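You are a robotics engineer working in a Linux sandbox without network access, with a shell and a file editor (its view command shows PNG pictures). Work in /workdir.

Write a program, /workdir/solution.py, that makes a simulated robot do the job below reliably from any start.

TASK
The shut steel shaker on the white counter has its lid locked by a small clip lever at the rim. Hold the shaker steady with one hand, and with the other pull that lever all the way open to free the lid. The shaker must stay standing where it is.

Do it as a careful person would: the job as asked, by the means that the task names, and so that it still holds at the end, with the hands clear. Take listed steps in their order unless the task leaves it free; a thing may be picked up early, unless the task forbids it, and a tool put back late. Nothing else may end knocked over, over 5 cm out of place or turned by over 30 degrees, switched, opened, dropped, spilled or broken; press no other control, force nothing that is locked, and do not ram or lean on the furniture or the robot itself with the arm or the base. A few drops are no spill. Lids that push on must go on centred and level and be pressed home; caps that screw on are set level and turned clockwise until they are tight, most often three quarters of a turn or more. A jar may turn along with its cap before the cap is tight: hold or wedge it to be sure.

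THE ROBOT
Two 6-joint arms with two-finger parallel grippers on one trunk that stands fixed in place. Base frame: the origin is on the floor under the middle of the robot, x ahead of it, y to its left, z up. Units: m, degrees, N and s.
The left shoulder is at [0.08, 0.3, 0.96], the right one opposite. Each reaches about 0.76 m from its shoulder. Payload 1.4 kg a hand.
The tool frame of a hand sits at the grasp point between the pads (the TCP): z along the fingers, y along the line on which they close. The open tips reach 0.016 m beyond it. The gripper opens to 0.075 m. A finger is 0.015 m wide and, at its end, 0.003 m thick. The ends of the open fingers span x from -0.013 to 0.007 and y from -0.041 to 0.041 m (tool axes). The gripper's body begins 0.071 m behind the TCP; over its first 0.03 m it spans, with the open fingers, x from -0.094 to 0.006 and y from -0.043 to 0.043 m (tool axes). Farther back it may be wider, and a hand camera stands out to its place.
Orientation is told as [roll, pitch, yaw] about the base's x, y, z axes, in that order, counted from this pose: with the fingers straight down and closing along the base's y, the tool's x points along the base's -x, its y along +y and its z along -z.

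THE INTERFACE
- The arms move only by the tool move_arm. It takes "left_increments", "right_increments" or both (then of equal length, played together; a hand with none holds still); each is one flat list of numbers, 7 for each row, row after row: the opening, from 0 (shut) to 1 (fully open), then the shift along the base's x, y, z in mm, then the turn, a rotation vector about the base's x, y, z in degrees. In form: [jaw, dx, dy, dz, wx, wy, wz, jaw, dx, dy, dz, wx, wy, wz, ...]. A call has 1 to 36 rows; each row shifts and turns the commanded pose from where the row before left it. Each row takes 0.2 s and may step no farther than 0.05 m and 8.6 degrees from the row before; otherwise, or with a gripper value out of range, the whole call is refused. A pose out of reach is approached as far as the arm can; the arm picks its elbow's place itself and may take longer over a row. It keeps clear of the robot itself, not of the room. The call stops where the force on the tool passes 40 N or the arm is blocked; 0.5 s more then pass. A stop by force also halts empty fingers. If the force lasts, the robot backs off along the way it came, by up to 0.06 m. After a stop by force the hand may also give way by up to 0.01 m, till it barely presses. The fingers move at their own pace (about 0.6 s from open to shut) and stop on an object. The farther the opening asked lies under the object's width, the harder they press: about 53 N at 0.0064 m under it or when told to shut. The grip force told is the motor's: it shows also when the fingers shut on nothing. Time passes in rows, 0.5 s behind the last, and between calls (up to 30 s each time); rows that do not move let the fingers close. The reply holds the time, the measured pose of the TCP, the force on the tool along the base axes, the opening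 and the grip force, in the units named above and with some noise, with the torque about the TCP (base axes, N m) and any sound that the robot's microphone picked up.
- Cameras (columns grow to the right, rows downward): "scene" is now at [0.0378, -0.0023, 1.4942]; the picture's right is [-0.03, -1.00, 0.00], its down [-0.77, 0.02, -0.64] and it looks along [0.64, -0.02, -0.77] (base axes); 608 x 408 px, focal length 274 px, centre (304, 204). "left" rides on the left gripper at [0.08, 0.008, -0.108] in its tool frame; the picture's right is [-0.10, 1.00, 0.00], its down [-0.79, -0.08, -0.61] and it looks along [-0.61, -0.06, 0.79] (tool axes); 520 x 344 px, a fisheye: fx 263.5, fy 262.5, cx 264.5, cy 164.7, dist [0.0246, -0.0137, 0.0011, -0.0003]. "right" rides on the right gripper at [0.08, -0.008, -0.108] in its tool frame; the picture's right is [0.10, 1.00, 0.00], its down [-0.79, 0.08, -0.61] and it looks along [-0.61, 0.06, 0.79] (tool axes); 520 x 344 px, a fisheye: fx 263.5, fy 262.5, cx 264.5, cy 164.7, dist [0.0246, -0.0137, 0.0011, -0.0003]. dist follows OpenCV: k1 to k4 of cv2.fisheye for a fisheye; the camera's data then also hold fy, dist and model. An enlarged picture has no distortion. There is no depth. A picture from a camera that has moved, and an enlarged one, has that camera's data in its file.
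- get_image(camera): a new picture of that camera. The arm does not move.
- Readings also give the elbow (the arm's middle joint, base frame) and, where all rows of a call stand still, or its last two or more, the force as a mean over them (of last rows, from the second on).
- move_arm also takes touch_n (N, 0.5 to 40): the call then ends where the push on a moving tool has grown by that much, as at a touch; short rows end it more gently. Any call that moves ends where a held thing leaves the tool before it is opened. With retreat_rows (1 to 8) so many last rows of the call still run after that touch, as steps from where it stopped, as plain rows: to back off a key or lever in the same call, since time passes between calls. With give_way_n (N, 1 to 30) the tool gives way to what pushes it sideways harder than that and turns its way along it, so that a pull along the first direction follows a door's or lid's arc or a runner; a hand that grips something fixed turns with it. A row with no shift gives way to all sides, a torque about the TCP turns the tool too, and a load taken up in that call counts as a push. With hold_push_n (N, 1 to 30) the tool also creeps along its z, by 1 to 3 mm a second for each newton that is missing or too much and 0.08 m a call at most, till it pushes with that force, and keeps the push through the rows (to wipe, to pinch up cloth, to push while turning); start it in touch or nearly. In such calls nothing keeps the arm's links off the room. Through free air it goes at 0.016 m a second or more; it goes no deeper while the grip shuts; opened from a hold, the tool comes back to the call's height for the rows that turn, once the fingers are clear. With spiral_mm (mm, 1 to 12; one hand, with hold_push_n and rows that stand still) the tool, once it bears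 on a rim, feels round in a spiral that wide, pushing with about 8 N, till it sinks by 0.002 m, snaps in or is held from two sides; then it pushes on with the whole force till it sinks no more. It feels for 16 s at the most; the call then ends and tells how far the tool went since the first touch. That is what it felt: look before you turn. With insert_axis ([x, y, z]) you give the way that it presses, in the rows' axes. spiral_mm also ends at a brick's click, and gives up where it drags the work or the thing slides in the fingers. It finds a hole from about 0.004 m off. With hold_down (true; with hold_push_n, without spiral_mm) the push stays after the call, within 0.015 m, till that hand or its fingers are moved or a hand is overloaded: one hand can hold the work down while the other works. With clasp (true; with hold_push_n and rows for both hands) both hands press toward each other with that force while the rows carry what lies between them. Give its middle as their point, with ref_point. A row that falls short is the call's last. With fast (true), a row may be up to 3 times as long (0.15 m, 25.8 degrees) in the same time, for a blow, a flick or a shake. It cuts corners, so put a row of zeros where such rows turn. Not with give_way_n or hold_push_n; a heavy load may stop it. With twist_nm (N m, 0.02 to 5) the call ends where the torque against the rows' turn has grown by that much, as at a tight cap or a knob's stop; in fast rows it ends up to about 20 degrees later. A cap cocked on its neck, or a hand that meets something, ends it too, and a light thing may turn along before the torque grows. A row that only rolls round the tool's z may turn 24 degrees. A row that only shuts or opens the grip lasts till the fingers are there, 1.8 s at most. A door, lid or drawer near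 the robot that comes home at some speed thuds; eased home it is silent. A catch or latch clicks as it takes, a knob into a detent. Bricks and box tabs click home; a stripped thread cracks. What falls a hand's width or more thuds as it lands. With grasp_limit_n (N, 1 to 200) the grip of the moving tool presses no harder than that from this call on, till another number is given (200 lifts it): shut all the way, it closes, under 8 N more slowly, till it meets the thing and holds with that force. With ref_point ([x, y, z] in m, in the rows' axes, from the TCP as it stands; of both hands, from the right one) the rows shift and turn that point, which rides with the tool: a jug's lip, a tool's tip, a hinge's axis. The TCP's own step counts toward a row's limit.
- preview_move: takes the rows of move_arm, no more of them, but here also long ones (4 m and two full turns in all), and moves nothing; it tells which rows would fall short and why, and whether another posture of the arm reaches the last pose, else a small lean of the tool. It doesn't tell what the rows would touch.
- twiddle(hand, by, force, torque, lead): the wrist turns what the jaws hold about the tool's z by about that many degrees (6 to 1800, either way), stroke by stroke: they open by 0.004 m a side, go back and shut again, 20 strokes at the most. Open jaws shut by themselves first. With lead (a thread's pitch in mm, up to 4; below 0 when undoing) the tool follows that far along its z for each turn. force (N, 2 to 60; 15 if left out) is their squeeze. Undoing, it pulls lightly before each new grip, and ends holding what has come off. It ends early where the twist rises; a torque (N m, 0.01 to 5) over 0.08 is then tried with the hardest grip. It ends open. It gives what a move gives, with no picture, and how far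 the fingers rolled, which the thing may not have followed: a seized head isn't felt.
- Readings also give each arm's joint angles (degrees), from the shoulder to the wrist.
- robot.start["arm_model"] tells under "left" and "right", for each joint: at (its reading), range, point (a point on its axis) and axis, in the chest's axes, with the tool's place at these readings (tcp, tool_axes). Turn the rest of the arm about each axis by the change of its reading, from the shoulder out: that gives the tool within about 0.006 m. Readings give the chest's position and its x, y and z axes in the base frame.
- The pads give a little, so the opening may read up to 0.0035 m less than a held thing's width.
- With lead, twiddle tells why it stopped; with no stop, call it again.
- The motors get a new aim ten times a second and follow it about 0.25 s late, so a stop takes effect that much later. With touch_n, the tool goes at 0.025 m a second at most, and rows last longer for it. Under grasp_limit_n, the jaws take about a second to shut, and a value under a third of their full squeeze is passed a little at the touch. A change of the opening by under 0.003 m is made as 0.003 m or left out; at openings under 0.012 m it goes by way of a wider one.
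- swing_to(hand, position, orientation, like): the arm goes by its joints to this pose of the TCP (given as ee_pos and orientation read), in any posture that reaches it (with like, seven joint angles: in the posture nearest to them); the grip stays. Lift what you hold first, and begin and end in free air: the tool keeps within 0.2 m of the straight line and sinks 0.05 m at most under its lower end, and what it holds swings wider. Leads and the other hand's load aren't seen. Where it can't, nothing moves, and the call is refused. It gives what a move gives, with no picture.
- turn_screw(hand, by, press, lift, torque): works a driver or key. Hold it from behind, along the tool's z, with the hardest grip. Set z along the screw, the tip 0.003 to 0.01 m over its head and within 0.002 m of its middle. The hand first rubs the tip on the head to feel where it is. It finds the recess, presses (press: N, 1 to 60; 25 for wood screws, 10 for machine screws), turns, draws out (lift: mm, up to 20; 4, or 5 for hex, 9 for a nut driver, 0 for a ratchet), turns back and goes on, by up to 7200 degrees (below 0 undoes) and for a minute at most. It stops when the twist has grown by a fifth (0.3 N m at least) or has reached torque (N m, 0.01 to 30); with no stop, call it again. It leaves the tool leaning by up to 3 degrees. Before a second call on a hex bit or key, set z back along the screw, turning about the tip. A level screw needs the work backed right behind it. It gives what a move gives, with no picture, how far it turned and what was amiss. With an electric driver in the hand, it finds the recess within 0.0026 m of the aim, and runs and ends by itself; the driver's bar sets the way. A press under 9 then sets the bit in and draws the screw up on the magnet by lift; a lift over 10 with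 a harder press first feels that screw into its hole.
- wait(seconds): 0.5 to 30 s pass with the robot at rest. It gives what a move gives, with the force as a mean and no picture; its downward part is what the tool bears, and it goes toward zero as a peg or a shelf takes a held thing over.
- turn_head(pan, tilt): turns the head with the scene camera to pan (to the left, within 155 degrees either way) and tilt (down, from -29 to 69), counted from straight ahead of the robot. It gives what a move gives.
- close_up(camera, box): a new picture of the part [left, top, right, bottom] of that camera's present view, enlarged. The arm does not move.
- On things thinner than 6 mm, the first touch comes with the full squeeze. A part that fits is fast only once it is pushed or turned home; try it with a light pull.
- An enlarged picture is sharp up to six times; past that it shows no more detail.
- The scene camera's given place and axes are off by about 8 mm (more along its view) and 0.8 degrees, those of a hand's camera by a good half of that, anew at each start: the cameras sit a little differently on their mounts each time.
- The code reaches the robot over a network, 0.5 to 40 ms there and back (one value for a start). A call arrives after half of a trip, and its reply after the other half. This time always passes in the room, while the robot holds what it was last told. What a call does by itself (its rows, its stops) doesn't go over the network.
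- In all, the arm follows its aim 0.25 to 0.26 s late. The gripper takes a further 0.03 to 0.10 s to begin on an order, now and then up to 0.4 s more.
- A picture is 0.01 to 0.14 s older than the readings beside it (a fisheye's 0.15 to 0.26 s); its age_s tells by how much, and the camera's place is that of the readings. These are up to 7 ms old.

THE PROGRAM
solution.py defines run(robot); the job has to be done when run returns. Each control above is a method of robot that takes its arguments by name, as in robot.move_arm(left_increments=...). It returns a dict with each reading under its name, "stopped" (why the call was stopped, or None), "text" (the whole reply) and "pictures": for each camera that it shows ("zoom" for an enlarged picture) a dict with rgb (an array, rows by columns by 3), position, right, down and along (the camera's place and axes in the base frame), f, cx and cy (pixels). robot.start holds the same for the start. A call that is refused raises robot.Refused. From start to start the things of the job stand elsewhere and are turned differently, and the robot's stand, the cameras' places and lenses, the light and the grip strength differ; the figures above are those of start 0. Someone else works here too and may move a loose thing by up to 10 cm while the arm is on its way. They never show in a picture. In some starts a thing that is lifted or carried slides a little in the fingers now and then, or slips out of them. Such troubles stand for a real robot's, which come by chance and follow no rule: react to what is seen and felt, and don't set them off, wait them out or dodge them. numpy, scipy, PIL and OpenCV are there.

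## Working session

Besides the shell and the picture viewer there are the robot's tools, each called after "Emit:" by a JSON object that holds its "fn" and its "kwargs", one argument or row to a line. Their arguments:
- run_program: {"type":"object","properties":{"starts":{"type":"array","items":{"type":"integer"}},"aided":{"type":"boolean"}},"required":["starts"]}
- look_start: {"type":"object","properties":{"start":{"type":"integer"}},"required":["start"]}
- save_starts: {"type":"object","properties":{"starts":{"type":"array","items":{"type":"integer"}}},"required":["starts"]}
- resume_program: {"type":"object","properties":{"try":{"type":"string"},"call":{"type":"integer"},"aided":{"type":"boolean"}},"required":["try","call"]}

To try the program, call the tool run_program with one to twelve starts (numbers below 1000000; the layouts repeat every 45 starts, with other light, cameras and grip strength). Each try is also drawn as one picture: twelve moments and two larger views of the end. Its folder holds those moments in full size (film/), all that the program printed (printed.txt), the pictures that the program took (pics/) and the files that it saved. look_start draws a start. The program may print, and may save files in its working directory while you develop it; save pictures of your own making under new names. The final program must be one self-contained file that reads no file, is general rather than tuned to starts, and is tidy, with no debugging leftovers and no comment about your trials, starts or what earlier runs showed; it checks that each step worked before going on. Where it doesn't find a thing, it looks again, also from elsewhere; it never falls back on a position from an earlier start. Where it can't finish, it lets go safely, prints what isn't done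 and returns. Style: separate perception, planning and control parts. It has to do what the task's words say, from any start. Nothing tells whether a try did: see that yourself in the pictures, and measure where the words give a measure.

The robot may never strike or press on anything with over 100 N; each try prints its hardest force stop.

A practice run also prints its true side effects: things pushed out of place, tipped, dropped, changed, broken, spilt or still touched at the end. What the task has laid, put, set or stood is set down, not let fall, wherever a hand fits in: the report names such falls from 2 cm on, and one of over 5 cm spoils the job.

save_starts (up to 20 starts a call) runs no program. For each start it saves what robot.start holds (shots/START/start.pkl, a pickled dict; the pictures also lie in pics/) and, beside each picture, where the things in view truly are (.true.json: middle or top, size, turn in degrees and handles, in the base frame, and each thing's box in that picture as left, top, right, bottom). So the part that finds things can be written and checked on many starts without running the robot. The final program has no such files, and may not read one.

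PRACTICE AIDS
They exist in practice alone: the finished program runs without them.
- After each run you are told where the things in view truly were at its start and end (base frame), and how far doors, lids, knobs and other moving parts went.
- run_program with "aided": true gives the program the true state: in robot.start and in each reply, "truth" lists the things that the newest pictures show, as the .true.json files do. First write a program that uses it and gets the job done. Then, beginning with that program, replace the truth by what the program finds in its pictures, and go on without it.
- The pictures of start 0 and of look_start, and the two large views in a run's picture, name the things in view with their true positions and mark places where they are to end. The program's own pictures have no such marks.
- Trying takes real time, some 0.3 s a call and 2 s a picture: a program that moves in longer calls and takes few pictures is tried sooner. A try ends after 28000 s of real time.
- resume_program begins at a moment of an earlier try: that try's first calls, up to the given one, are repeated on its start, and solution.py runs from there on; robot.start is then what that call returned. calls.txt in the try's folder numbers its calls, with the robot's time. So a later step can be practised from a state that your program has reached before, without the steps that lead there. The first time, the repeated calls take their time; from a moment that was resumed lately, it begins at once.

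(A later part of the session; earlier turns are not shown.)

View /workdir/runs/049_start20006/film.png

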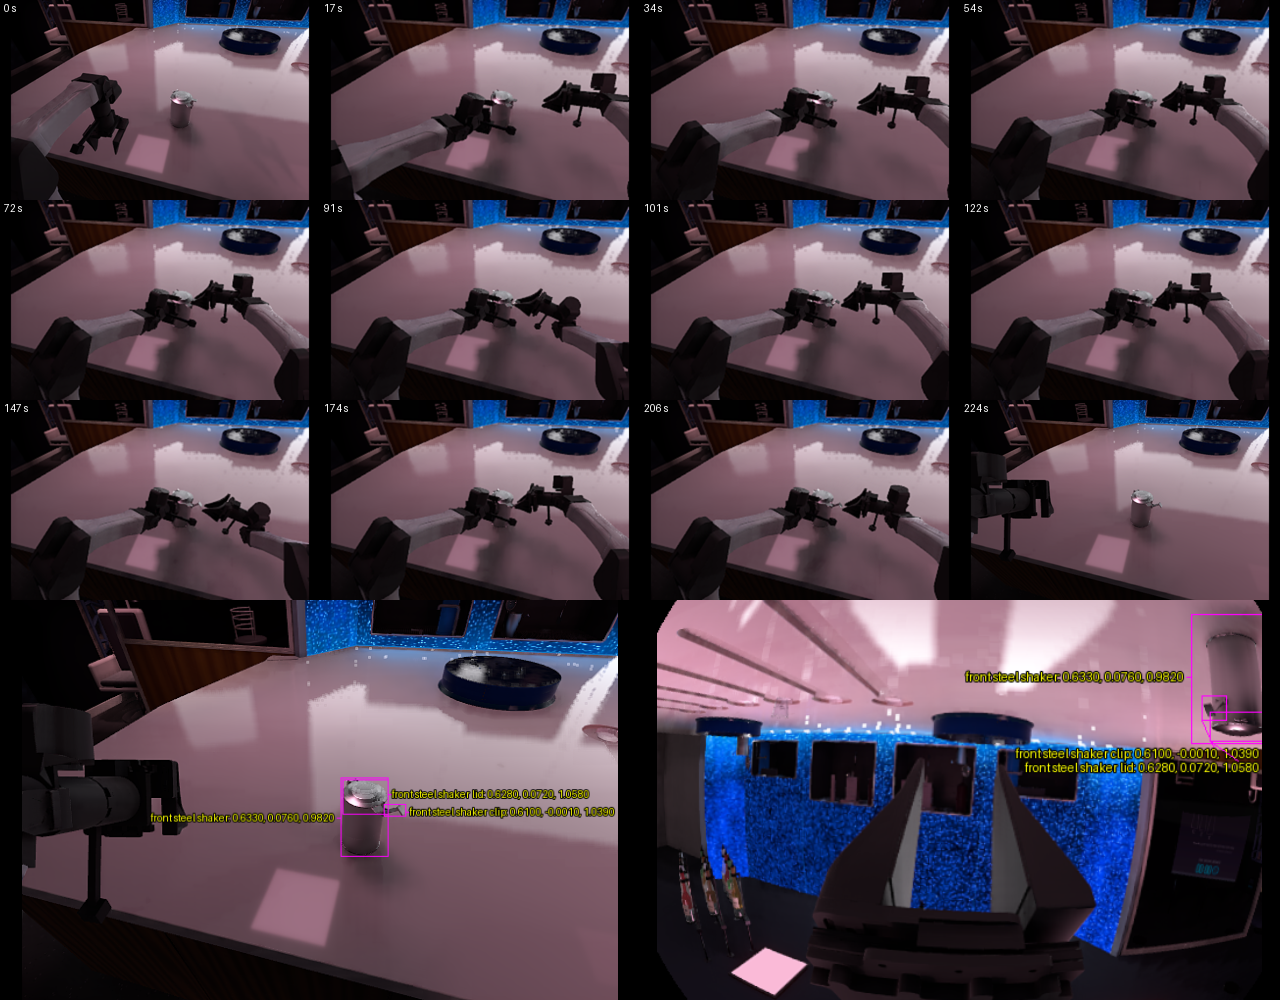

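View /workdir/runs/049_start20004/film.png

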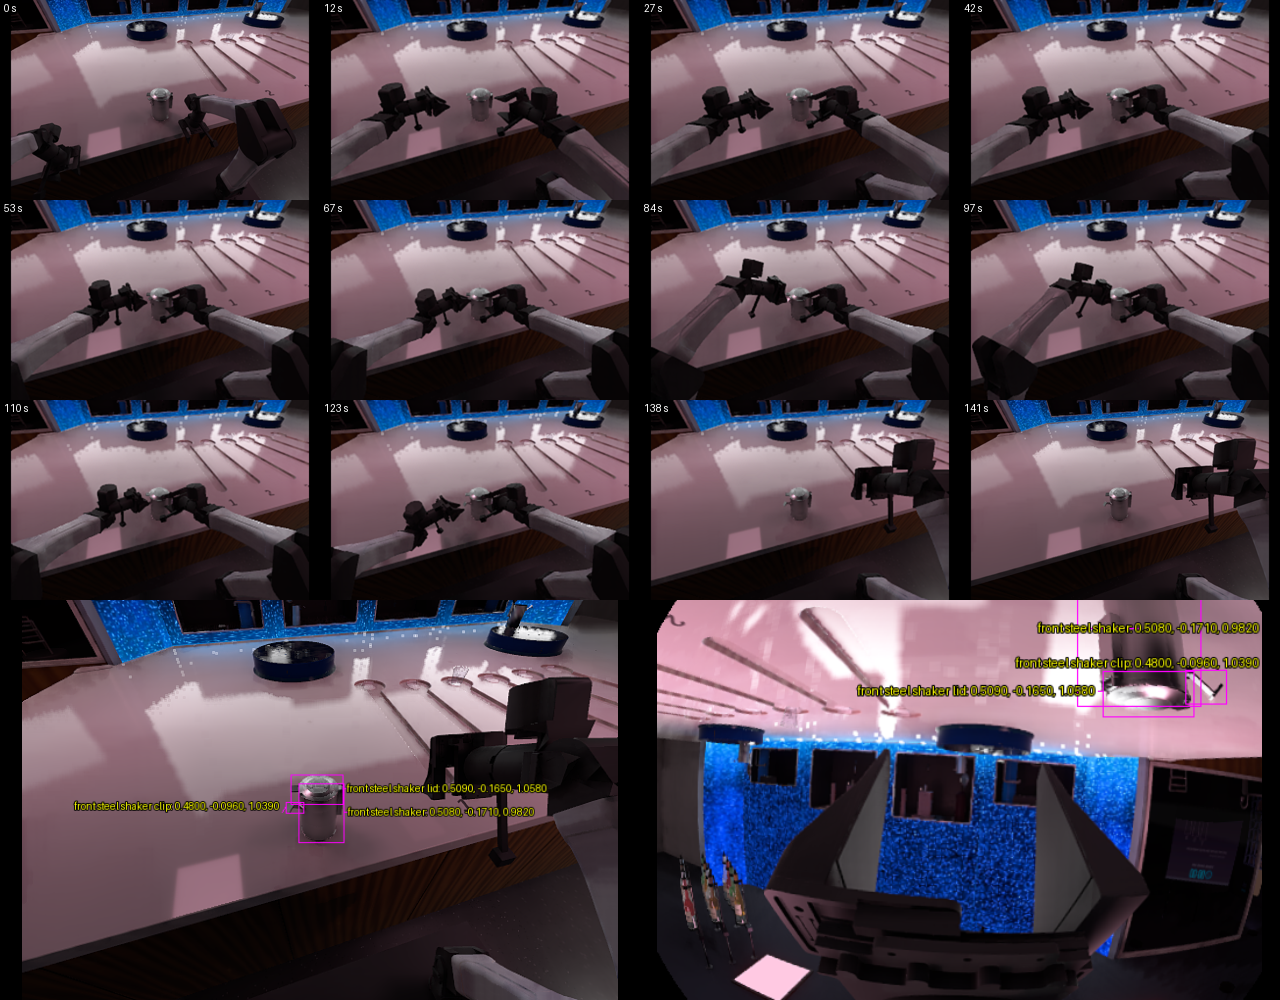

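Emit:
{"fn": "run_program", "kwargs": {
  "starts": [20012,20013,20014,20015,20016,20017,20018,20019,20020,20021,20022,20023],
  "aided": false
}}

```text
start 20012: the program ran to its end; ended at 153 s after 110 calls; force stops 0; side effects: none; picture: runs/050_start20012/film.png
truly, at the start (base frame, m): front steel shaker middle [0.514, -0.111, 0.982], turned -122.0 degrees; front steel shaker clip middle [0.452, -0.114, 1.05], turned to 0.0 degrees (shut 0.0, open 50.0); front steel shaker lid middle [0.509, -0.108, 1.058], turned to -0.0 degrees (shut 0.0, open 105.0)
truly, at the end (base frame, m): front steel shaker middle [0.512, -0.113, 0.982], turned -121.0 degrees; front steel shaker clip middle [0.433, -0.119, 1.039], turned to 50.0 degrees (shut 0.0, open 50.0); front steel shaker lid middle [0.507, -0.11, 1.058], turned to -0.0 degrees (shut 0.0, open 105.0)
truly, parts that move: front steel shaker clip turns from 0 (shut) to 50 (open) degrees: 0 at the start, 0 to 50 on the way, 50 at the end; front steel shaker lid turns from 0 (shut) to 105 (open) degrees: -0 at the start, -0 to -0 on the way, -0 at the end
Done: the lever is open, the shaker stands and the hands are clear.

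start 20013: the program ran to its end; ended at 137 s after 97 calls; force stops 0; side effects: none; picture: runs/050_start20013/film.png
truly, at the start (base frame, m): front steel shaker middle [0.48, 0.015, 0.982], turned -167.0 degrees; front steel shaker clip middle [0.435, 0.056, 1.05], turned to 0.0 degrees (shut 0.0, open 50.0); front steel shaker lid middle [0.479, 0.02, 1.058], turned to -0.0 degrees (shut 0.0, open 105.0)
truly, at the end (base frame, m): front steel shaker middle [0.483, 0.019, 0.982], turned -167.0 degrees; front steel shaker clip middle [0.423, 0.071, 1.039], turned to 50.0 degrees (shut 0.0, open 50.0); front steel shaker lid middle [0.482, 0.025, 1.058], turned to -0.0 degrees (shut 0.0, open 105.0)
truly, parts that move: front steel shaker clip turns from 0 (shut) to 50 (open) degrees: 0 at the start, 0 to 50 on the way, 50 at the end; front steel shaker lid turns from 0 (shut) to 105 (open) degrees: -0 at the start, -0 to -0 on the way, -0 at the end
Done: the lever is open, the shaker stands and the hands are clear.

start 20014: the program ran to its end; ended at 166 s after 119 calls; force stops 0; side effects: none; picture: runs/050_start20014/film.png
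truly, at the start (base frame, m): front steel shaker middle [0.615, -0.015, 0.982], turned -100.0 degrees; front steel shaker clip middle [0.559, -0.04, 1.05], turned to 0.0 degrees (shut 0.0, open 50.0); front steel shaker lid middle [0.609, -0.014, 1.058], turned to -0.0 degrees (shut 0.0, open 105.0)
truly, at the end (base frame, m): front steel shaker middle [0.615, -0.019, 0.982], turned -101.0 degrees; front steel shaker clip middle [0.543, -0.052, 1.039], turned to 50.0 degrees (shut 0.0, open 50.0)
truly, parts that move: front steel shaker clip turns from 0 (shut) to 50 (open) degrees: 0 at the start, 0 to 50 on the way, 50 at the end; front steel shaker lid turns from 0 (shut) to 105 (open) degrees: -0 at the start, -0 to -0 on the way, -0 at the end
Done: the lever is open, the shaker stands and the hands are clear.

start 20015: the program ran to its end; ended at 153 s after 108 calls; force stops 0; side effects: none; picture: runs/050_start20015/film.png
truly, at the start (base frame, m): front steel shaker middle [0.499, -0.293, 0.982], turned -124.0 degrees; front steel shaker clip middle [0.437, -0.294, 1.05], turned to 0.0 degrees (shut 0.0, open 50.0); front steel shaker lid middle [0.494, -0.29, 1.058], turned to -0.0 degrees (shut 0.0, open 105.0)
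truly, at the end (base frame, m): front steel shaker middle [0.502, -0.297, 0.982], turned -126.0 degrees; front steel shaker clip middle [0.422, -0.297, 1.039], turned to 50.0 degrees (shut 0.0, open 50.0); front steel shaker lid middle [0.496, -0.294, 1.058], turned to -0.0 degrees (shut 0.0, open 105.0)
truly, parts that move: front steel shaker clip turns from 0 (shut) to 50 (open) degrees: 0 at the start, 0 to 50 on the way, 50 at the end; front steel shaker lid turns from 0 (shut) to 105 (open) degrees: -0 at the start, -0 to -0 on the way, -0 at the end
Done: the lever is open, the shaker stands and the hands are clear.

start 20016: the program ran to its end; ended at 146 s after 104 calls; force stops 0; side effects: none; picture: runs/050_start20016/film.png
truly, at the start (base frame, m): front steel shaker middle [0.468, -0.077, 0.982], turned -96.0 degrees; front steel shaker clip middle [0.414, -0.106, 1.05], turned to 0.0 degrees (shut 0.0, open 50.0); front steel shaker lid middle [0.462, -0.076, 1.058], turned to -0.0 degrees (shut 0.0, open 105.0)
truly, at the end (base frame, m): front steel shaker middle [0.47, -0.082, 0.982], turned -98.0 degrees; front steel shaker clip middle [0.399, -0.119, 1.039], turned to 50.0 degrees (shut 0.0, open 50.0); front steel shaker lid middle [0.464, -0.081, 1.058], turned to -0.0 degrees (shut 0.0, open 105.0)
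truly, parts that move: front steel shaker clip turns from 0 (shut) to 50 (open) degrees: 0 at the start, 0 to 50 on the way, 50 at the end; front steel shaker lid turns from 0 (shut) to 105 (open) degrees: -0 at the start, -0 to -0 on the way, -0 at the end
Done: the lever is open, the shaker stands and the hands are clear.

start 20017: the program ran to its end; ended at 148 s after 102 calls; force stops 0; side effects: none; picture: runs/050_start20017/film.png
truly, at the start (base frame, m): front steel shaker middle [0.713, -0.116, 0.982], turned -119.0 degrees; front steel shaker clip middle [0.652, -0.122, 1.05], turned to 0.0 degrees (shut 0.0, open 50.0)
truly, at the end (base frame, m): front steel shaker middle [0.712, -0.122, 0.982], turned -119.0 degrees; front steel shaker clip middle [0.633, -0.132, 1.039], turned to 50.0 degrees (shut 0.0, open 50.0)
truly, parts that move: front steel shaker clip turns from 0 (shut) to 50 (open) degrees: 0 at the start, 0 to 50 on the way, 50 at the end; front steel shaker lid turns from 0 (shut) to 105 (open) degrees: -0 at the start, -0 to -0 on the way, -0 at the end
Done: the lever is open, the shaker stands and the hands are clear.

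start 20018: the program ran to its end; ended at 153 s after 108 calls; force stops 0; side effects: none; picture: runs/050_start20018/film.png
truly, at the start (base frame, m): front steel shaker middle [0.577, -0.004, 0.982], turned 180.0 degrees; front steel shaker clip middle [0.542, 0.047, 1.05], turned to 0.0 degrees (shut 0.0, open 50.0); front steel shaker lid middle [0.577, 0.002, 1.058], turned to -0.0 degrees (shut 0.0, open 105.0)
truly, at the end (base frame, m): front steel shaker middle [0.581, 0.001, 0.982], turned -179.0 degrees; front steel shaker clip middle [0.534, 0.065, 1.039], turned to 50.0 degrees (shut 0.0, open 50.0); front steel shaker lid middle [0.581, 0.007, 1.058], turned to -0.0 degrees (shut 0.0, open 105.0)
truly, parts that move: front steel shaker clip turns from 0 (shut) to 50 (open) degrees: 0 at the start, 0 to 50 on the way, 50 at the end; front steel shaker lid turns from 0 (shut) to 105 (open) degrees: -0 at the start, -0 to -0 on the way, -0 at the end
Done: the lever is open, the shaker stands and the hands are clear.

start 20019: the program ran to its end; ended at 139 s after 99 calls; force stops 0; side effects: none; picture: runs/050_start20019/film.png
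truly, at the start (base frame, m): front steel shaker middle [0.545, 0.107, 0.982], turned -151.0 degrees; front steel shaker clip middle [0.49, 0.134, 1.05], turned to 0.0 degrees (shut 0.0, open 50.0); front steel shaker lid middle [0.542, 0.112, 1.058], turned to -0.0 degrees (shut 0.0, open 105.0)
truly, at the end (base frame, m): front steel shaker middle [0.545, 0.111, 0.982], turned -150.0 degrees; front steel shaker clip middle [0.473, 0.144, 1.039], turned to 50.0 degrees (shut 0.0, open 50.0); front steel shaker lid middle [0.542, 0.116, 1.058], turned to -0.0 degrees (shut 0.0, open 105.0)
truly, parts that move: front steel shaker clip turns from 0 (shut) to 50 (open) degrees: 0 at the start, 0 to 50 on the way, 50 at the end; front steel shaker lid turns from 0 (shut) to 105 (open) degrees: -0 at the start, -0 to -0 on the way, -0 at the end
Done: the lever is open, the shaker stands and the hands are clear.

start 20020: the program ran to its end; ended at 139 s after 97 calls; force stops 0; side effects: none; picture: runs/050_start20020/film.png
truly, at the start (base frame, m): front steel shaker middle [0.545, 0.074, 0.982], turned -158.0 degrees; front steel shaker clip middle [0.494, 0.107, 1.05], turned to 0.0 degrees (shut 0.0, open 50.0); front steel shaker lid middle [0.543, 0.079, 1.058], turned to -0.0 degrees (shut 0.0, open 105.0)
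truly, at the end (base frame, m): front steel shaker middle [0.548, 0.08, 0.982], turned -157.0 degrees; front steel shaker clip middle [0.48, 0.121, 1.039], turned to 49.7 degrees (shut 0.0, open 50.0); front steel shaker lid middle [0.546, 0.086, 1.058], turned to -0.0 degrees (shut 0.0, open 105.0)
truly, parts that move: front steel shaker clip turns from 0 (shut) to 50 (open) degrees: 0 at the start, 0 to 50 on the way, 49.7 at the end; front steel shaker lid turns from 0 (shut) to 105 (open) degrees: -0 at the start, -0 to -0 on the way, -0 at the end
Done: the lever is open, the shaker stands and the hands are clear.

start 20021: the program ran to its end; ended at 186 s after 132 calls; force stops 0; side effects: none; picture: runs/050_start20021/film.png
truly, at the start (base frame, m): front steel shaker middle [0.615, 0.042, 0.982], turned -55.0 degrees; front steel shaker clip middle [0.594, -0.015, 1.05], turned to 0.0 degrees (shut 0.0, open 50.0); front steel shaker lid middle [0.61, 0.039, 1.058], turned to -0.0 degrees (shut 0.0, open 105.0)
truly, at the end (base frame, m): front steel shaker middle [0.62, 0.041, 0.982], turned -56.0 degrees; front steel shaker clip middle [0.592, -0.034, 1.039], turned to 50.0 degrees (shut 0.0, open 50.0)
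truly, parts that move: front steel shaker clip turns from 0 (shut) to 50 (open) degrees: 0 at the start, 0 to 50 on the way, 50 at the end; front steel shaker lid turns from 0 (shut) to 105 (open) degrees: -0 at the start, -0 to -0 on the way, -0 at the end
Done: the lever is open, the shaker stands and the hands are clear.

start 20022: the program ran to its end; ended at 153 s after 109 calls; force stops 0; side effects: none; picture: runs/050_start20022/film.png
truly, at the start (base frame, m): front steel shaker middle [0.72, 0.015, 0.982], turned -153.0 degrees; front steel shaker clip middle [0.665, 0.044, 1.05], turned to 0.0 degrees (shut 0.0, open 50.0)
truly, at the end (base frame, m): front steel shaker middle [0.724, 0.021, 0.982], turned -151.0 degrees; front steel shaker clip middle [0.652, 0.055, 1.039], turned to 50.0 degrees (shut 0.0, open 50.0)
truly, parts that move: front steel shaker clip turns from 0 (shut) to 50 (open) degrees: 0 at the start, 0 to 50 on the way, 50 at the end; front steel shaker lid turns from 0 (shut) to 105 (open) degrees: -0 at the start, -0 to -0 on the way, -0 at the end
Done: the lever is open, the shaker stands and the hands are clear.

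start 20023: the program ran to its end; ended at 160 s after 110 calls; force stops 0; side effects: none; picture: runs/050_start20023/film.png
truly, at the start (base frame, m): front steel shaker middle [0.614, -0.045, 0.982], turned 169.0 degrees; front steel shaker clip middle [0.59, 0.011, 1.05], turned to 0.0 degrees (shut 0.0, open 50.0); front steel shaker lid middle [0.615, -0.04, 1.058], turned to -0.0 degrees (shut 0.0, open 105.0)
truly, at the end (base frame, m): front steel shaker middle [0.62, -0.042, 0.982], turned 171.0 degrees; front steel shaker clip middle [0.585, 0.03, 1.039], turned to 50.0 degrees (shut 0.0, open 50.0)
truly, parts that move: front steel shaker clip turns from 0 (shut) to 50 (open) degrees: 0 at the start, 0 to 50 on the way, 50 at the end; front steel shaker lid turns from 0 (shut) to 105 (open) degrees: -0 at the start, -0 to -0 on the way, -0 at the end
Done: the lever is open, the shaker stands and the hands are clear.
```

Emit:
{"fn": "run_program", "kwargs": {
  "starts": [20024,20025,20026,20027,20028,20029,20030,20031,20032,20033,20034],
  "aided": false
}}

```text
start 20024: the program ran to its end; ended at 149 s after 104 calls; force stops 0; side effects: none; picture: runs/051_start20024/film.png
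truly, at the start (base frame, m): front steel shaker middle [0.492, 0.034, 0.982], turned -124.0 degrees; front steel shaker clip middle [0.43, 0.033, 1.05], turned to 0.0 degrees (shut 0.0, open 50.0); front steel shaker lid middle [0.487, 0.037, 1.058], turned to -0.0 degrees (shut 0.0, open 105.0)
truly, at the end (base frame, m): front steel shaker middle [0.492, 0.038, 0.982], turned -123.0 degrees; front steel shaker clip middle [0.412, 0.035, 1.039], turned to 50.0 degrees (shut 0.0, open 50.0); front steel shaker lid middle [0.486, 0.041, 1.058], turned to -0.0 degrees (shut 0.0, open 105.0)
truly, parts that move: front steel shaker clip turns from 0 (shut) to 50 (open) degrees: 0 at the start, 0 to 50 on the way, 50 at the end; front steel shaker lid turns from 0 (shut) to 105 (open) degrees: -0 at the start, -0 to -0 on the way, -0 at the end
Done: the lever is open, the shaker stands and the hands are clear.

start 20025: the program ran to its end; ended at 153 s after 111 calls; force stops 0; side effects: none; picture: runs/051_start20025/film.png
truly, at the start (base frame, m): front steel shaker middle [0.564, -0.084, 0.982], turned -172.0 degrees; front steel shaker clip middle [0.522, -0.039, 1.05], turned to 0.0 degrees (shut 0.0, open 50.0); front steel shaker lid middle [0.563, -0.078, 1.058], turned to -0.0 degrees (shut 0.0, open 105.0)
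truly, at the end (base frame, m): front steel shaker middle [0.567, -0.076, 0.982], turned -170.0 degrees; front steel shaker clip middle [0.51, -0.02, 1.039], turned to 50.0 degrees (shut 0.0, open 50.0); front steel shaker lid middle [0.566, -0.071, 1.058], turned to -0.0 degrees (shut 0.0, open 105.0)
truly, parts that move: front steel shaker clip turns from 0 (shut) to 50 (open) degrees: 0 at the start, 0 to 50 on the way, 50 at the end; front steel shaker lid turns from 0 (shut) to 105 (open) degrees: -0 at the start, -0 to -0 on the way, -0 at the end
Done: the lever is open, the shaker stands and the hands are clear.

start 20026: the program ran to its end; ended at 147 s after 101 calls; force stops 0; side effects: none; picture: runs/051_start20026/film.png
truly, at the start (base frame, m): front steel shaker middle [0.485, 0.101, 0.982], turned 163.0 degrees; front steel shaker clip middle [0.466, 0.159, 1.05], turned to 0.0 degrees (shut 0.0, open 50.0); front steel shaker lid middle [0.487, 0.106, 1.058], turned to -0.0 degrees (shut 0.0, open 105.0)
truly, at the end (base frame, m): front steel shaker middle [0.492, 0.103, 0.982], turned 165.0 degrees; front steel shaker clip middle [0.464, 0.177, 1.039], turned to 50.0 degrees (shut 0.0, open 50.0); front steel shaker lid middle [0.493, 0.109, 1.058], turned to -0.0 degrees (shut 0.0, open 105.0)
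truly, parts that move: front steel shaker clip turns from 0 (shut) to 50 (open) degrees: 0 at the start, 0 to 50 on the way, 50 at the end; front steel shaker lid turns from 0 (shut) to 105 (open) degrees: -0 at the start, -0 to -0 on the way, -0 at the end
Done: the lever is open, the shaker stands and the hands are clear.

start 20027: the program ran to its end; ended at 176 s after 125 calls; force stops 0; side effects: none; picture: runs/051_start20027/film.png
truly, at the start (base frame, m): front steel shaker middle [0.633, -0.005, 0.982], turned 171.0 degrees; front steel shaker clip middle [0.606, 0.051, 1.05], turned to 0.0 degrees (shut 0.0, open 50.0)
truly, at the end (base frame, m): front steel shaker middle [0.638, -0.001, 0.982], turned 172.0 degrees; front steel shaker clip middle [0.601, 0.07, 1.039], turned to 50.0 degrees (shut 0.0, open 50.0)
truly, parts that move: front steel shaker clip turns from 0 (shut) to 50 (open) degrees: 0 at the start, 0 to 50 on the way, 50 at the end; front steel shaker lid turns from 0 (shut) to 105 (open) degrees: -0 at the start, -0 to -0 on the way, -0 at the end
Done: the lever is open, the shaker stands and the hands are clear.

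start 20028: the program ran to its end; ended at 180 s after 127 calls; force stops 0; side effects: none; picture: runs/051_start20028/film.png
truly, at the start (base frame, m): front steel shaker middle [0.537, -0.25, 0.982], turned -152.0 degrees; front steel shaker clip middle [0.482, -0.222, 1.05], turned to 0.0 degrees (shut 0.0, open 50.0); front steel shaker lid middle [0.534, -0.245, 1.058], turned to -0.0 degrees (shut 0.0, open 105.0)
truly, at the end (base frame, m): front steel shaker middle [0.537, -0.247, 0.982], turned -152.0 degrees; front steel shaker clip middle [0.466, -0.211, 1.039], turned to 50.0 degrees (shut 0.0, open 50.0); front steel shaker lid middle [0.534, -0.242, 1.058], turned to -0.0 degrees (shut 0.0, open 105.0)
truly, parts that move: front steel shaker clip turns from 0 (shut) to 50 (open) degrees: 0 at the start, 0 to 50 on the way, 50 at the end; front steel shaker lid turns from 0 (shut) to 105 (open) degrees: -0 at the start, -0 to -0 on the way, -0 at the end
Done: the lever is open, the shaker stands and the hands are clear.

start 20029: the program ran to its end; ended at 138 s after 94 calls; force stops 0; side effects: none; picture: runs/051_start20029/film.png
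truly, at the start (base frame, m): front steel shaker middle [0.631, -0.039, 0.982], turned -110.0 degrees; front steel shaker clip middle [0.572, -0.054, 1.05], turned to 0.0 degrees (shut 0.0, open 50.0)
truly, at the end (base frame, m): front steel shaker middle [0.631, -0.042, 0.982], turned -110.0 degrees; front steel shaker clip middle [0.554, -0.063, 1.039], turned to 50.0 degrees (shut 0.0, open 50.0)
truly, parts that move: front steel shaker clip turns from 0 (shut) to 50 (open) degrees: 0 at the start, 0 to 50 on the way, 50 at the end; front steel shaker lid turns from 0 (shut) to 105 (open) degrees: -0 at the start, -0 to -0 on the way, -0 at the end
Done: the lever is open, the shaker stands and the hands are clear.

start 20030: the program ran to its end; ended at 158 s after 112 calls; force stops 0; side effects: none; picture: runs/051_start20030/film.png
truly, at the start (base frame, m): front steel shaker middle [0.472, -0.12, 0.982], turned 178.0 degrees; front steel shaker clip middle [0.439, -0.068, 1.05], turned to 0.0 degrees (shut 0.0, open 50.0); front steel shaker lid middle [0.472, -0.114, 1.058], turned to -0.0 degrees (shut 0.0, open 105.0)
truly, at the end (base frame, m): front steel shaker middle [0.475, -0.113, 0.982], turned 179.0 degrees; front steel shaker clip middle [0.43, -0.048, 1.039], turned to 50.0 degrees (shut 0.0, open 50.0); front steel shaker lid middle [0.475, -0.107, 1.058], turned to -0.0 degrees (shut 0.0, open 105.0)
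truly, parts that move: front steel shaker clip turns from 0 (shut) to 50 (open) degrees: 0 at the start, 0 to 50 on the way, 50 at the end; front steel shaker lid turns from 0 (shut) to 105 (open) degrees: -0 at the start, -0 to -0 on the way, -0 at the end
Done: the lever is open, the shaker stands and the hands are clear.

start 20031: the program ran to its end; ended at 154 s after 111 calls; force stops 0; side effects: none; picture: runs/051_start20031/film.png
truly, at the start (base frame, m): front steel shaker middle [0.608, 0.025, 0.982], turned -82.0 degrees; front steel shaker clip middle [0.562, -0.017, 1.05], turned to 0.0 degrees (shut 0.0, open 50.0); front steel shaker lid middle [0.602, 0.024, 1.058], turned to -0.0 degrees (shut 0.0, open 105.0)
truly, at the end (base frame, m): front steel shaker middle [0.61, 0.02, 0.982], turned -84.0 degrees; front steel shaker clip middle [0.551, -0.033, 1.039], turned to 50.0 degrees (shut 0.0, open 50.0); front steel shaker lid middle [0.604, 0.019, 1.058], turned to -0.0 degrees (shut 0.0, open 105.0)
truly, parts that move: front steel shaker clip turns from 0 (shut) to 50 (open) degrees: 0 at the start, 0 to 50 on the way, 50 at the end; front steel shaker lid turns from 0 (shut) to 105 (open) degrees: -0 at the start, -0 to -0 on the way, -0 at the end
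Done: the lever is open, the shaker stands and the hands are clear.

start 20032: the program ran to its end; ended at 146 s after 101 calls; force stops 0; side effects: none; picture: runs/051_start20032/film.png
truly, at the start (base frame, m): front steel shaker middle [0.654, -0.144, 0.982], turned -119.0 degrees; front steel shaker clip middle [0.593, -0.15, 1.05], turned to 0.0 degrees (shut 0.0, open 50.0); front steel shaker lid middle [0.649, -0.141, 1.058], turned to -0.0 degrees (shut 0.0, open 105.0)
truly, at the end (base frame, m): front steel shaker middle [0.655, -0.15, 0.982], turned -118.0 degrees; front steel shaker clip middle [0.576, -0.16, 1.039], turned to 50.0 degrees (shut 0.0, open 50.0); front steel shaker lid middle [0.65, -0.147, 1.058], turned to -0.0 degrees (shut 0.0, open 105.0)
truly, parts that move: front steel shaker clip turns from 0 (shut) to 50 (open) degrees: 0 at the start, 0 to 50 on the way, 50 at the end; front steel shaker lid turns from 0 (shut) to 105 (open) degrees: -0 at the start, -0 to -0 on the way, -0 at the end
Done: the lever is open, the shaker stands and the hands are clear.

start 20033: the program ran to its end; ended at 191 s after 136 calls; force stops 0; side effects: none; picture: runs/051_start20033/film.png
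truly, at the start (base frame, m): front steel shaker middle [0.674, -0.095, 0.982], turned 172.0 degrees; front steel shaker clip middle [0.646, -0.04, 1.05], turned to 0.0 degrees (shut 0.0, open 50.0)
truly, at the end (base frame, m): front steel shaker middle [0.683, -0.094, 0.982], turned 171.0 degrees; front steel shaker clip middle [0.647, -0.023, 1.039], turned to 50.0 degrees (shut 0.0, open 50.0)
truly, parts that move: front steel shaker clip turns from 0 (shut) to 50 (open) degrees: 0 at the start, 0 to 50 on the way, 50 at the end; front steel shaker lid turns from 0 (shut) to 105 (open) degrees: -0 at the start, -0 to -0 on the way, -0 at the end
Done: the lever is open, the shaker stands and the hands are clear.

start 20034: the program ran to its end; ended at 159 s after 113 calls; force stops 0; side effects: none; picture: runs/051_start20034/film.png
truly, at the start (base frame, m): front steel shaker middle [0.617, 0.114, 0.982], turned -88.0 degrees; front steel shaker clip middle [0.567, 0.078, 1.05], turned to 0.0 degrees (shut 0.0, open 50.0); front steel shaker lid middle [0.611, 0.114, 1.058], turned to -0.0 degrees (shut 0.0, open 105.0)
truly, at the end (base frame, m): front steel shaker middle [0.618, 0.107, 0.982], turned -90.0 degrees; front steel shaker clip middle [0.554, 0.061, 1.039], turned to 50.0 degrees (shut 0.0, open 50.0); front steel shaker lid middle [0.612, 0.107, 1.058], turned to -0.0 degrees (shut 0.0, open 105.0)
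truly, parts that move: front steel shaker clip turns from 0 (shut) to 50 (open) degrees: 0 at the start, 0 to 50 on the way, 50 at the end; front steel shaker lid turns from 0 (shut) to 105 (open) degrees: -0 at the start, -0 to -0 on the way, -0 at the end
Done: the lever is open, the shaker stands and the hands are clear.
```

Emit:
{"fn": "run_program", "kwargs": {
  "starts": [20035,20036,20037,20038,20039,20040,20041,20042,20043,20044],
  "aided": false
}}

```text
start 20035: the program ran to its end; ended at 156 s after 108 calls; force stops 0; side effects: none; picture: runs/052_start20035/film.png
truly, at the start (base frame, m): front steel shaker middle [0.401, 0.144, 0.982], turned 173.0 degrees; front steel shaker clip middle [0.373, 0.199, 1.05], turned to 0.0 degrees (shut 0.0, open 50.0); front steel shaker lid middle [0.402, 0.15, 1.058], turned to -0.0 degrees (shut 0.0, open 105.0)
truly, at the end (base frame, m): front steel shaker middle [0.411, 0.148, 0.982], turned 174.0 degrees; front steel shaker clip middle [0.372, 0.217, 1.039], turned to 49.6 degrees (shut 0.0, open 50.0); front steel shaker lid middle [0.412, 0.154, 1.058], turned to -0.0 degrees (shut 0.0, open 105.0)
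truly, parts that move: front steel shaker clip turns from 0 (shut) to 50 (open) degrees: 0 at the start, 0 to 50 on the way, 49.6 at the end; front steel shaker lid turns from 0 (shut) to 105 (open) degrees: -0 at the start, -0 to -0 on the way, -0 at the end
Done: the lever is open, the shaker stands and the hands are clear.

start 20036: the program ran to its end; ended at 139 s after 96 calls; force stops 0; side effects: none; picture: runs/052_start20036/film.png
truly, at the start (base frame, m): front steel shaker middle [0.5, 0.205, 0.982], turned -68.0 degrees; front steel shaker clip middle [0.466, 0.154, 1.05], turned to 0.0 degrees (shut 0.0, open 50.0); front steel shaker lid middle [0.495, 0.203, 1.058], turned to -0.0 degrees (shut 0.0, open 105.0)
truly, at the end (base frame, m): front steel shaker middle [0.503, 0.202, 0.982], turned -70.0 degrees; front steel shaker clip middle [0.458, 0.137, 1.039], turned to 50.0 degrees (shut 0.0, open 50.0); front steel shaker lid middle [0.498, 0.2, 1.058], turned to -0.0 degrees (shut 0.0, open 105.0)
truly, parts that move: front steel shaker clip turns from 0 (shut) to 50 (open) degrees: 0 at the start, 0 to 50 on the way, 50 at the end; front steel shaker lid turns from 0 (shut) to 105 (open) degrees: -0 at the start, -0 to -0 on the way, -0 at the end
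Done: the lever is open, the shaker stands and the hands are clear.

start 20037: the program ran to its end; ended at 136 s after 94 calls; force stops 0; side effects: none; picture: runs/052_start20037/film.png
truly, at the start (base frame, m): front steel shaker middle [0.607, -0.021, 0.982], turned -152.0 degrees; front steel shaker clip middle [0.552, 0.007, 1.05], turned to 0.0 degrees (shut 0.0, open 50.0); front steel shaker lid middle [0.604, -0.016, 1.058], turned to -0.0 degrees (shut 0.0, open 105.0)
truly, at the end (base frame, m): front steel shaker middle [0.607, -0.015, 0.982], turned -153.0 degrees; front steel shaker clip middle [0.536, 0.021, 1.039], turned to 50.0 degrees (shut 0.0, open 50.0)
truly, parts that move: front steel shaker clip turns from 0 (shut) to 50 (open) degrees: 0 at the start, 0 to 50 on the way, 50 at the end; front steel shaker lid turns from 0 (shut) to 105 (open) degrees: -0 at the start, -0 to -0 on the way, -0 at the end
Done: the lever is open, the shaker stands and the hands are clear.

start 20038: the program ran to its end; ended at 197 s after 146 calls; force stops 0; side effects: none; picture: runs/052_start20038/film.png
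truly, at the start (base frame, m): front steel shaker middle [0.705, -0.078, 0.982], turned -71.0 degrees; front steel shaker clip middle [0.669, -0.128, 1.05], turned to 0.0 degrees (shut 0.0, open 50.0)
truly, at the end (base frame, m): front steel shaker middle [0.711, -0.081, 0.982], turned -71.0 degrees; front steel shaker clip middle [0.664, -0.146, 1.039], turned to 50.0 degrees (shut 0.0, open 50.0)
truly, parts that move: front steel shaker clip turns from 0 (shut) to 50 (open) degrees: 0 at the start, 0 to 50 on the way, 50 at the end; front steel shaker lid turns from 0 (shut) to 105 (open) degrees: -0 at the start, -0 to -0 on the way, -0 at the end
Done: the lever is open, the shaker stands and the hands are clear.

start 20039: the program ran to its end; ended at 135 s after 93 calls; force stops 0; side effects: none; picture: runs/052_start20039/film.png
truly, at the start (base frame, m): front steel shaker middle [0.48, -0.145, 0.982], turned -100.0 degrees; front steel shaker clip middle [0.424, -0.171, 1.05], turned to 0.0 degrees (shut 0.0, open 50.0); front steel shaker lid middle [0.474, -0.144, 1.058], turned to -0.0 degrees (shut 0.0, open 105.0)
truly, at the end (base frame, m): front steel shaker middle [0.48, -0.15, 0.982], turned -101.0 degrees; front steel shaker clip middle [0.408, -0.183, 1.039], turned to 50.0 degrees (shut 0.0, open 50.0); front steel shaker lid middle [0.474, -0.149, 1.058], turned to -0.0 degrees (shut 0.0, open 105.0)
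truly, parts that move: front steel shaker clip turns from 0 (shut) to 50 (open) degrees: 0 at the start, 0 to 50 on the way, 50 at the end; front steel shaker lid turns from 0 (shut) to 105 (open) degrees: -0 at the start, -0 to -0 on the way, -0 at the end
Done: the lever is open, the shaker stands and the hands are clear.

start 20040: the program ran to its end; ended at 169 s after 119 calls; force stops 0; side effects: none; picture: runs/052_start20040/film.png
truly, at the start (base frame, m): front steel shaker middle [0.604, -0.039, 0.982], turned -53.0 degrees; front steel shaker clip middle [0.585, -0.097, 1.05], turned to 0.0 degrees (shut 0.0, open 50.0); front steel shaker lid middle [0.6, -0.042, 1.058], turned to -0.0 degrees (shut 0.0, open 105.0)
truly, at the end (base frame, m): front steel shaker middle [0.611, -0.039, 0.982], turned -54.0 degrees; front steel shaker clip middle [0.586, -0.115, 1.039], turned to 50.0 degrees (shut 0.0, open 50.0); front steel shaker lid middle [0.606, -0.043, 1.058], turned to -0.0 degrees (shut 0.0, open 105.0)
truly, parts that move: front steel shaker clip turns from 0 (shut) to 50 (open) degrees: 0 at the start, 0 to 50 on the way, 50 at the end; front steel shaker lid turns from 0 (shut) to 105 (open) degrees: -0 at the start, -0 to -0 on the way, -0 at the end
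Done: the lever is open, the shaker stands and the hands are clear.

start 20041: the program ran to its end; ended at 135 s after 92 calls; force stops 0; side effects: none; picture: runs/052_start20041/film.png
truly, at the start (base frame, m): front steel shaker middle [0.639, -0.034, 0.982], turned -114.0 degrees; front steel shaker clip middle [0.579, -0.046, 1.05], turned to 0.0 degrees (shut 0.0, open 50.0)
truly, at the end (base frame, m): front steel shaker middle [0.639, -0.038, 0.982], turned -114.0 degrees; front steel shaker clip middle [0.561, -0.053, 1.039], turned to 50.0 degrees (shut 0.0, open 50.0)
truly, parts that move: front steel shaker clip turns from 0 (shut) to 50 (open) degrees: 0 at the start, 0 to 50 on the way, 50 at the end; front steel shaker lid turns from 0 (shut) to 105 (open) degrees: -0 at the start, -0 to -0 on the way, -0 at the end
Done: the lever is open, the shaker stands and the hands are clear.

start 20042: the program ran to its end; ended at 174 s after 123 calls; force stops 0; side effects: none; picture: runs/052_start20042/film.png
truly, at the start (base frame, m): front steel shaker middle [0.744, -0.007, 0.982], turned -176.0 degrees; front steel shaker clip middle [0.706, 0.041, 1.05], turned to 0.0 degrees (shut 0.0, open 50.0)
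truly, at the end (base frame, m): front steel shaker middle [0.751, -0.004, 0.982], turned -177.0 degrees; front steel shaker clip middle [0.701, 0.058, 1.039], turned to 50.0 degrees (shut 0.0, open 50.0)
truly, parts that move: front steel shaker clip turns from 0 (shut) to 50 (open) degrees: 0 at the start, 0 to 50 on the way, 50 at the end; front steel shaker lid turns from 0 (shut) to 105 (open) degrees: -0 at the start, -0 to -0 on the way, -0 at the end
Done: the lever is open, the shaker stands and the hands are clear.

start 20043: the program ran to its end; ended at 165 s after 117 calls; force stops 0; side effects: none; picture: runs/052_start20043/film.png
truly, at the start (base frame, m): front steel shaker middle [0.558, -0.133, 0.982], turned -57.0 degrees; front steel shaker clip middle [0.535, -0.19, 1.05], turned to 0.0 degrees (shut 0.0, open 50.0); front steel shaker lid middle [0.553, -0.136, 1.058], turned to -0.0 degrees (shut 0.0, open 105.0)
truly, at the end (base frame, m): front steel shaker middle [0.563, -0.137, 0.982], turned -60.0 degrees; front steel shaker clip middle [0.531, -0.209, 1.039], turned to 50.0 degrees (shut 0.0, open 50.0); front steel shaker lid middle [0.558, -0.14, 1.058], turned to -0.0 degrees (shut 0.0, open 105.0)
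truly, parts that move: front steel shaker clip turns from 0 (shut) to 50 (open) degrees: 0 at the start, 0 to 50 on the way, 50 at the end; front steel shaker lid turns from 0 (shut) to 105 (open) degrees: -0 at the start, -0 to -0 on the way, -0 at the end
Done: the lever is open, the shaker stands and the hands are clear.

start 20044: the program ran to its end; ended at 135 s after 94 calls; force stops 0; side effects: none; picture: runs/052_start20044/film.png
truly, at the start (base frame, m): front steel shaker middle [0.529, 0.091, 0.982], turned -164.0 degrees; front steel shaker clip middle [0.481, 0.13, 1.05], turned to 0.0 degrees (shut 0.0, open 50.0); front steel shaker lid middle [0.527, 0.096, 1.058], turned to -0.0 degrees (shut 0.0, open 105.0)
truly, at the end (base frame, m): front steel shaker middle [0.532, 0.097, 0.982], turned -164.0 degrees; front steel shaker clip middle [0.47, 0.146, 1.039], turned to 50.0 degrees (shut 0.0, open 50.0); front steel shaker lid middle [0.53, 0.102, 1.058], turned to -0.0 degrees (shut 0.0, open 105.0)
truly, parts that move: front steel shaker clip turns from 0 (shut) to 50 (open) degrees: 0 at the start, 0 to 50 on the way, 50 at the end; front steel shaker lid turns from 0 (shut) to 105 (open) degrees: -0 at the start, -0 to -0 on the way, -0 at the end
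Done: the lever is open, the shaker stands and the hands are clear.
```

View /workdir/runs/052_start20035/film.png

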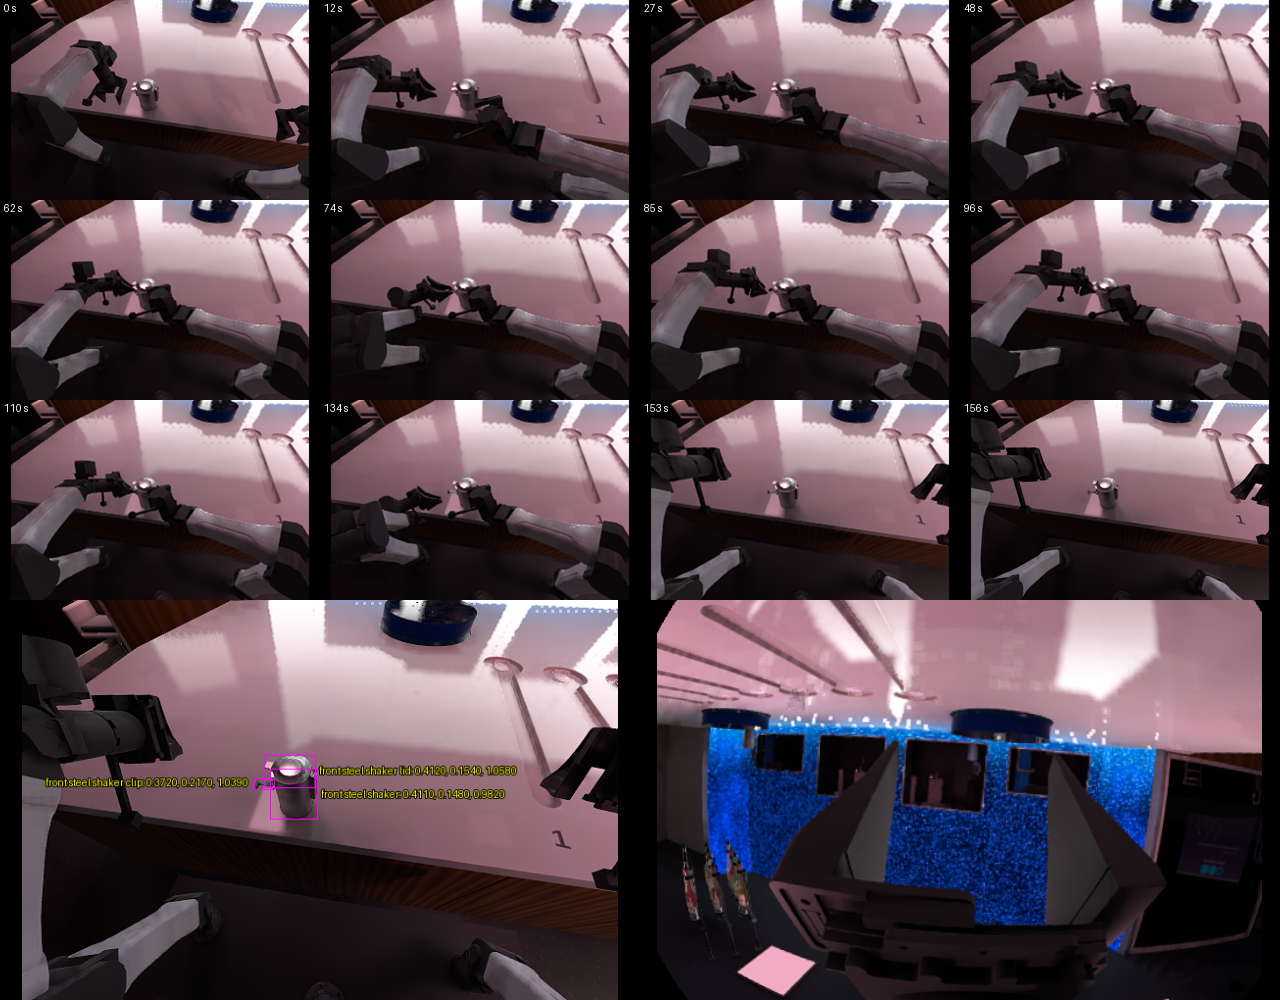

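```bash
cd /workdir; cmp solution.py dev/sol.py && echo same; grep -nE "open\(|pickle|truth|\.json|imwrite|np\.(load|save)|sleep" solution.py; grep -n "print(" solution.py; cat runs/0{49,50,51,52}_start*/printed.txt | sort | uniq -c
```

```text
same
989:            print(f"The {arm.side} camera does not show its fingertips; its given place is used.")
1192:                print(f"Setback: {trouble}")
1198:    print(Job(robot).run())
     45 Done: the lever is open, the shaker stands and the hands are clear.
```

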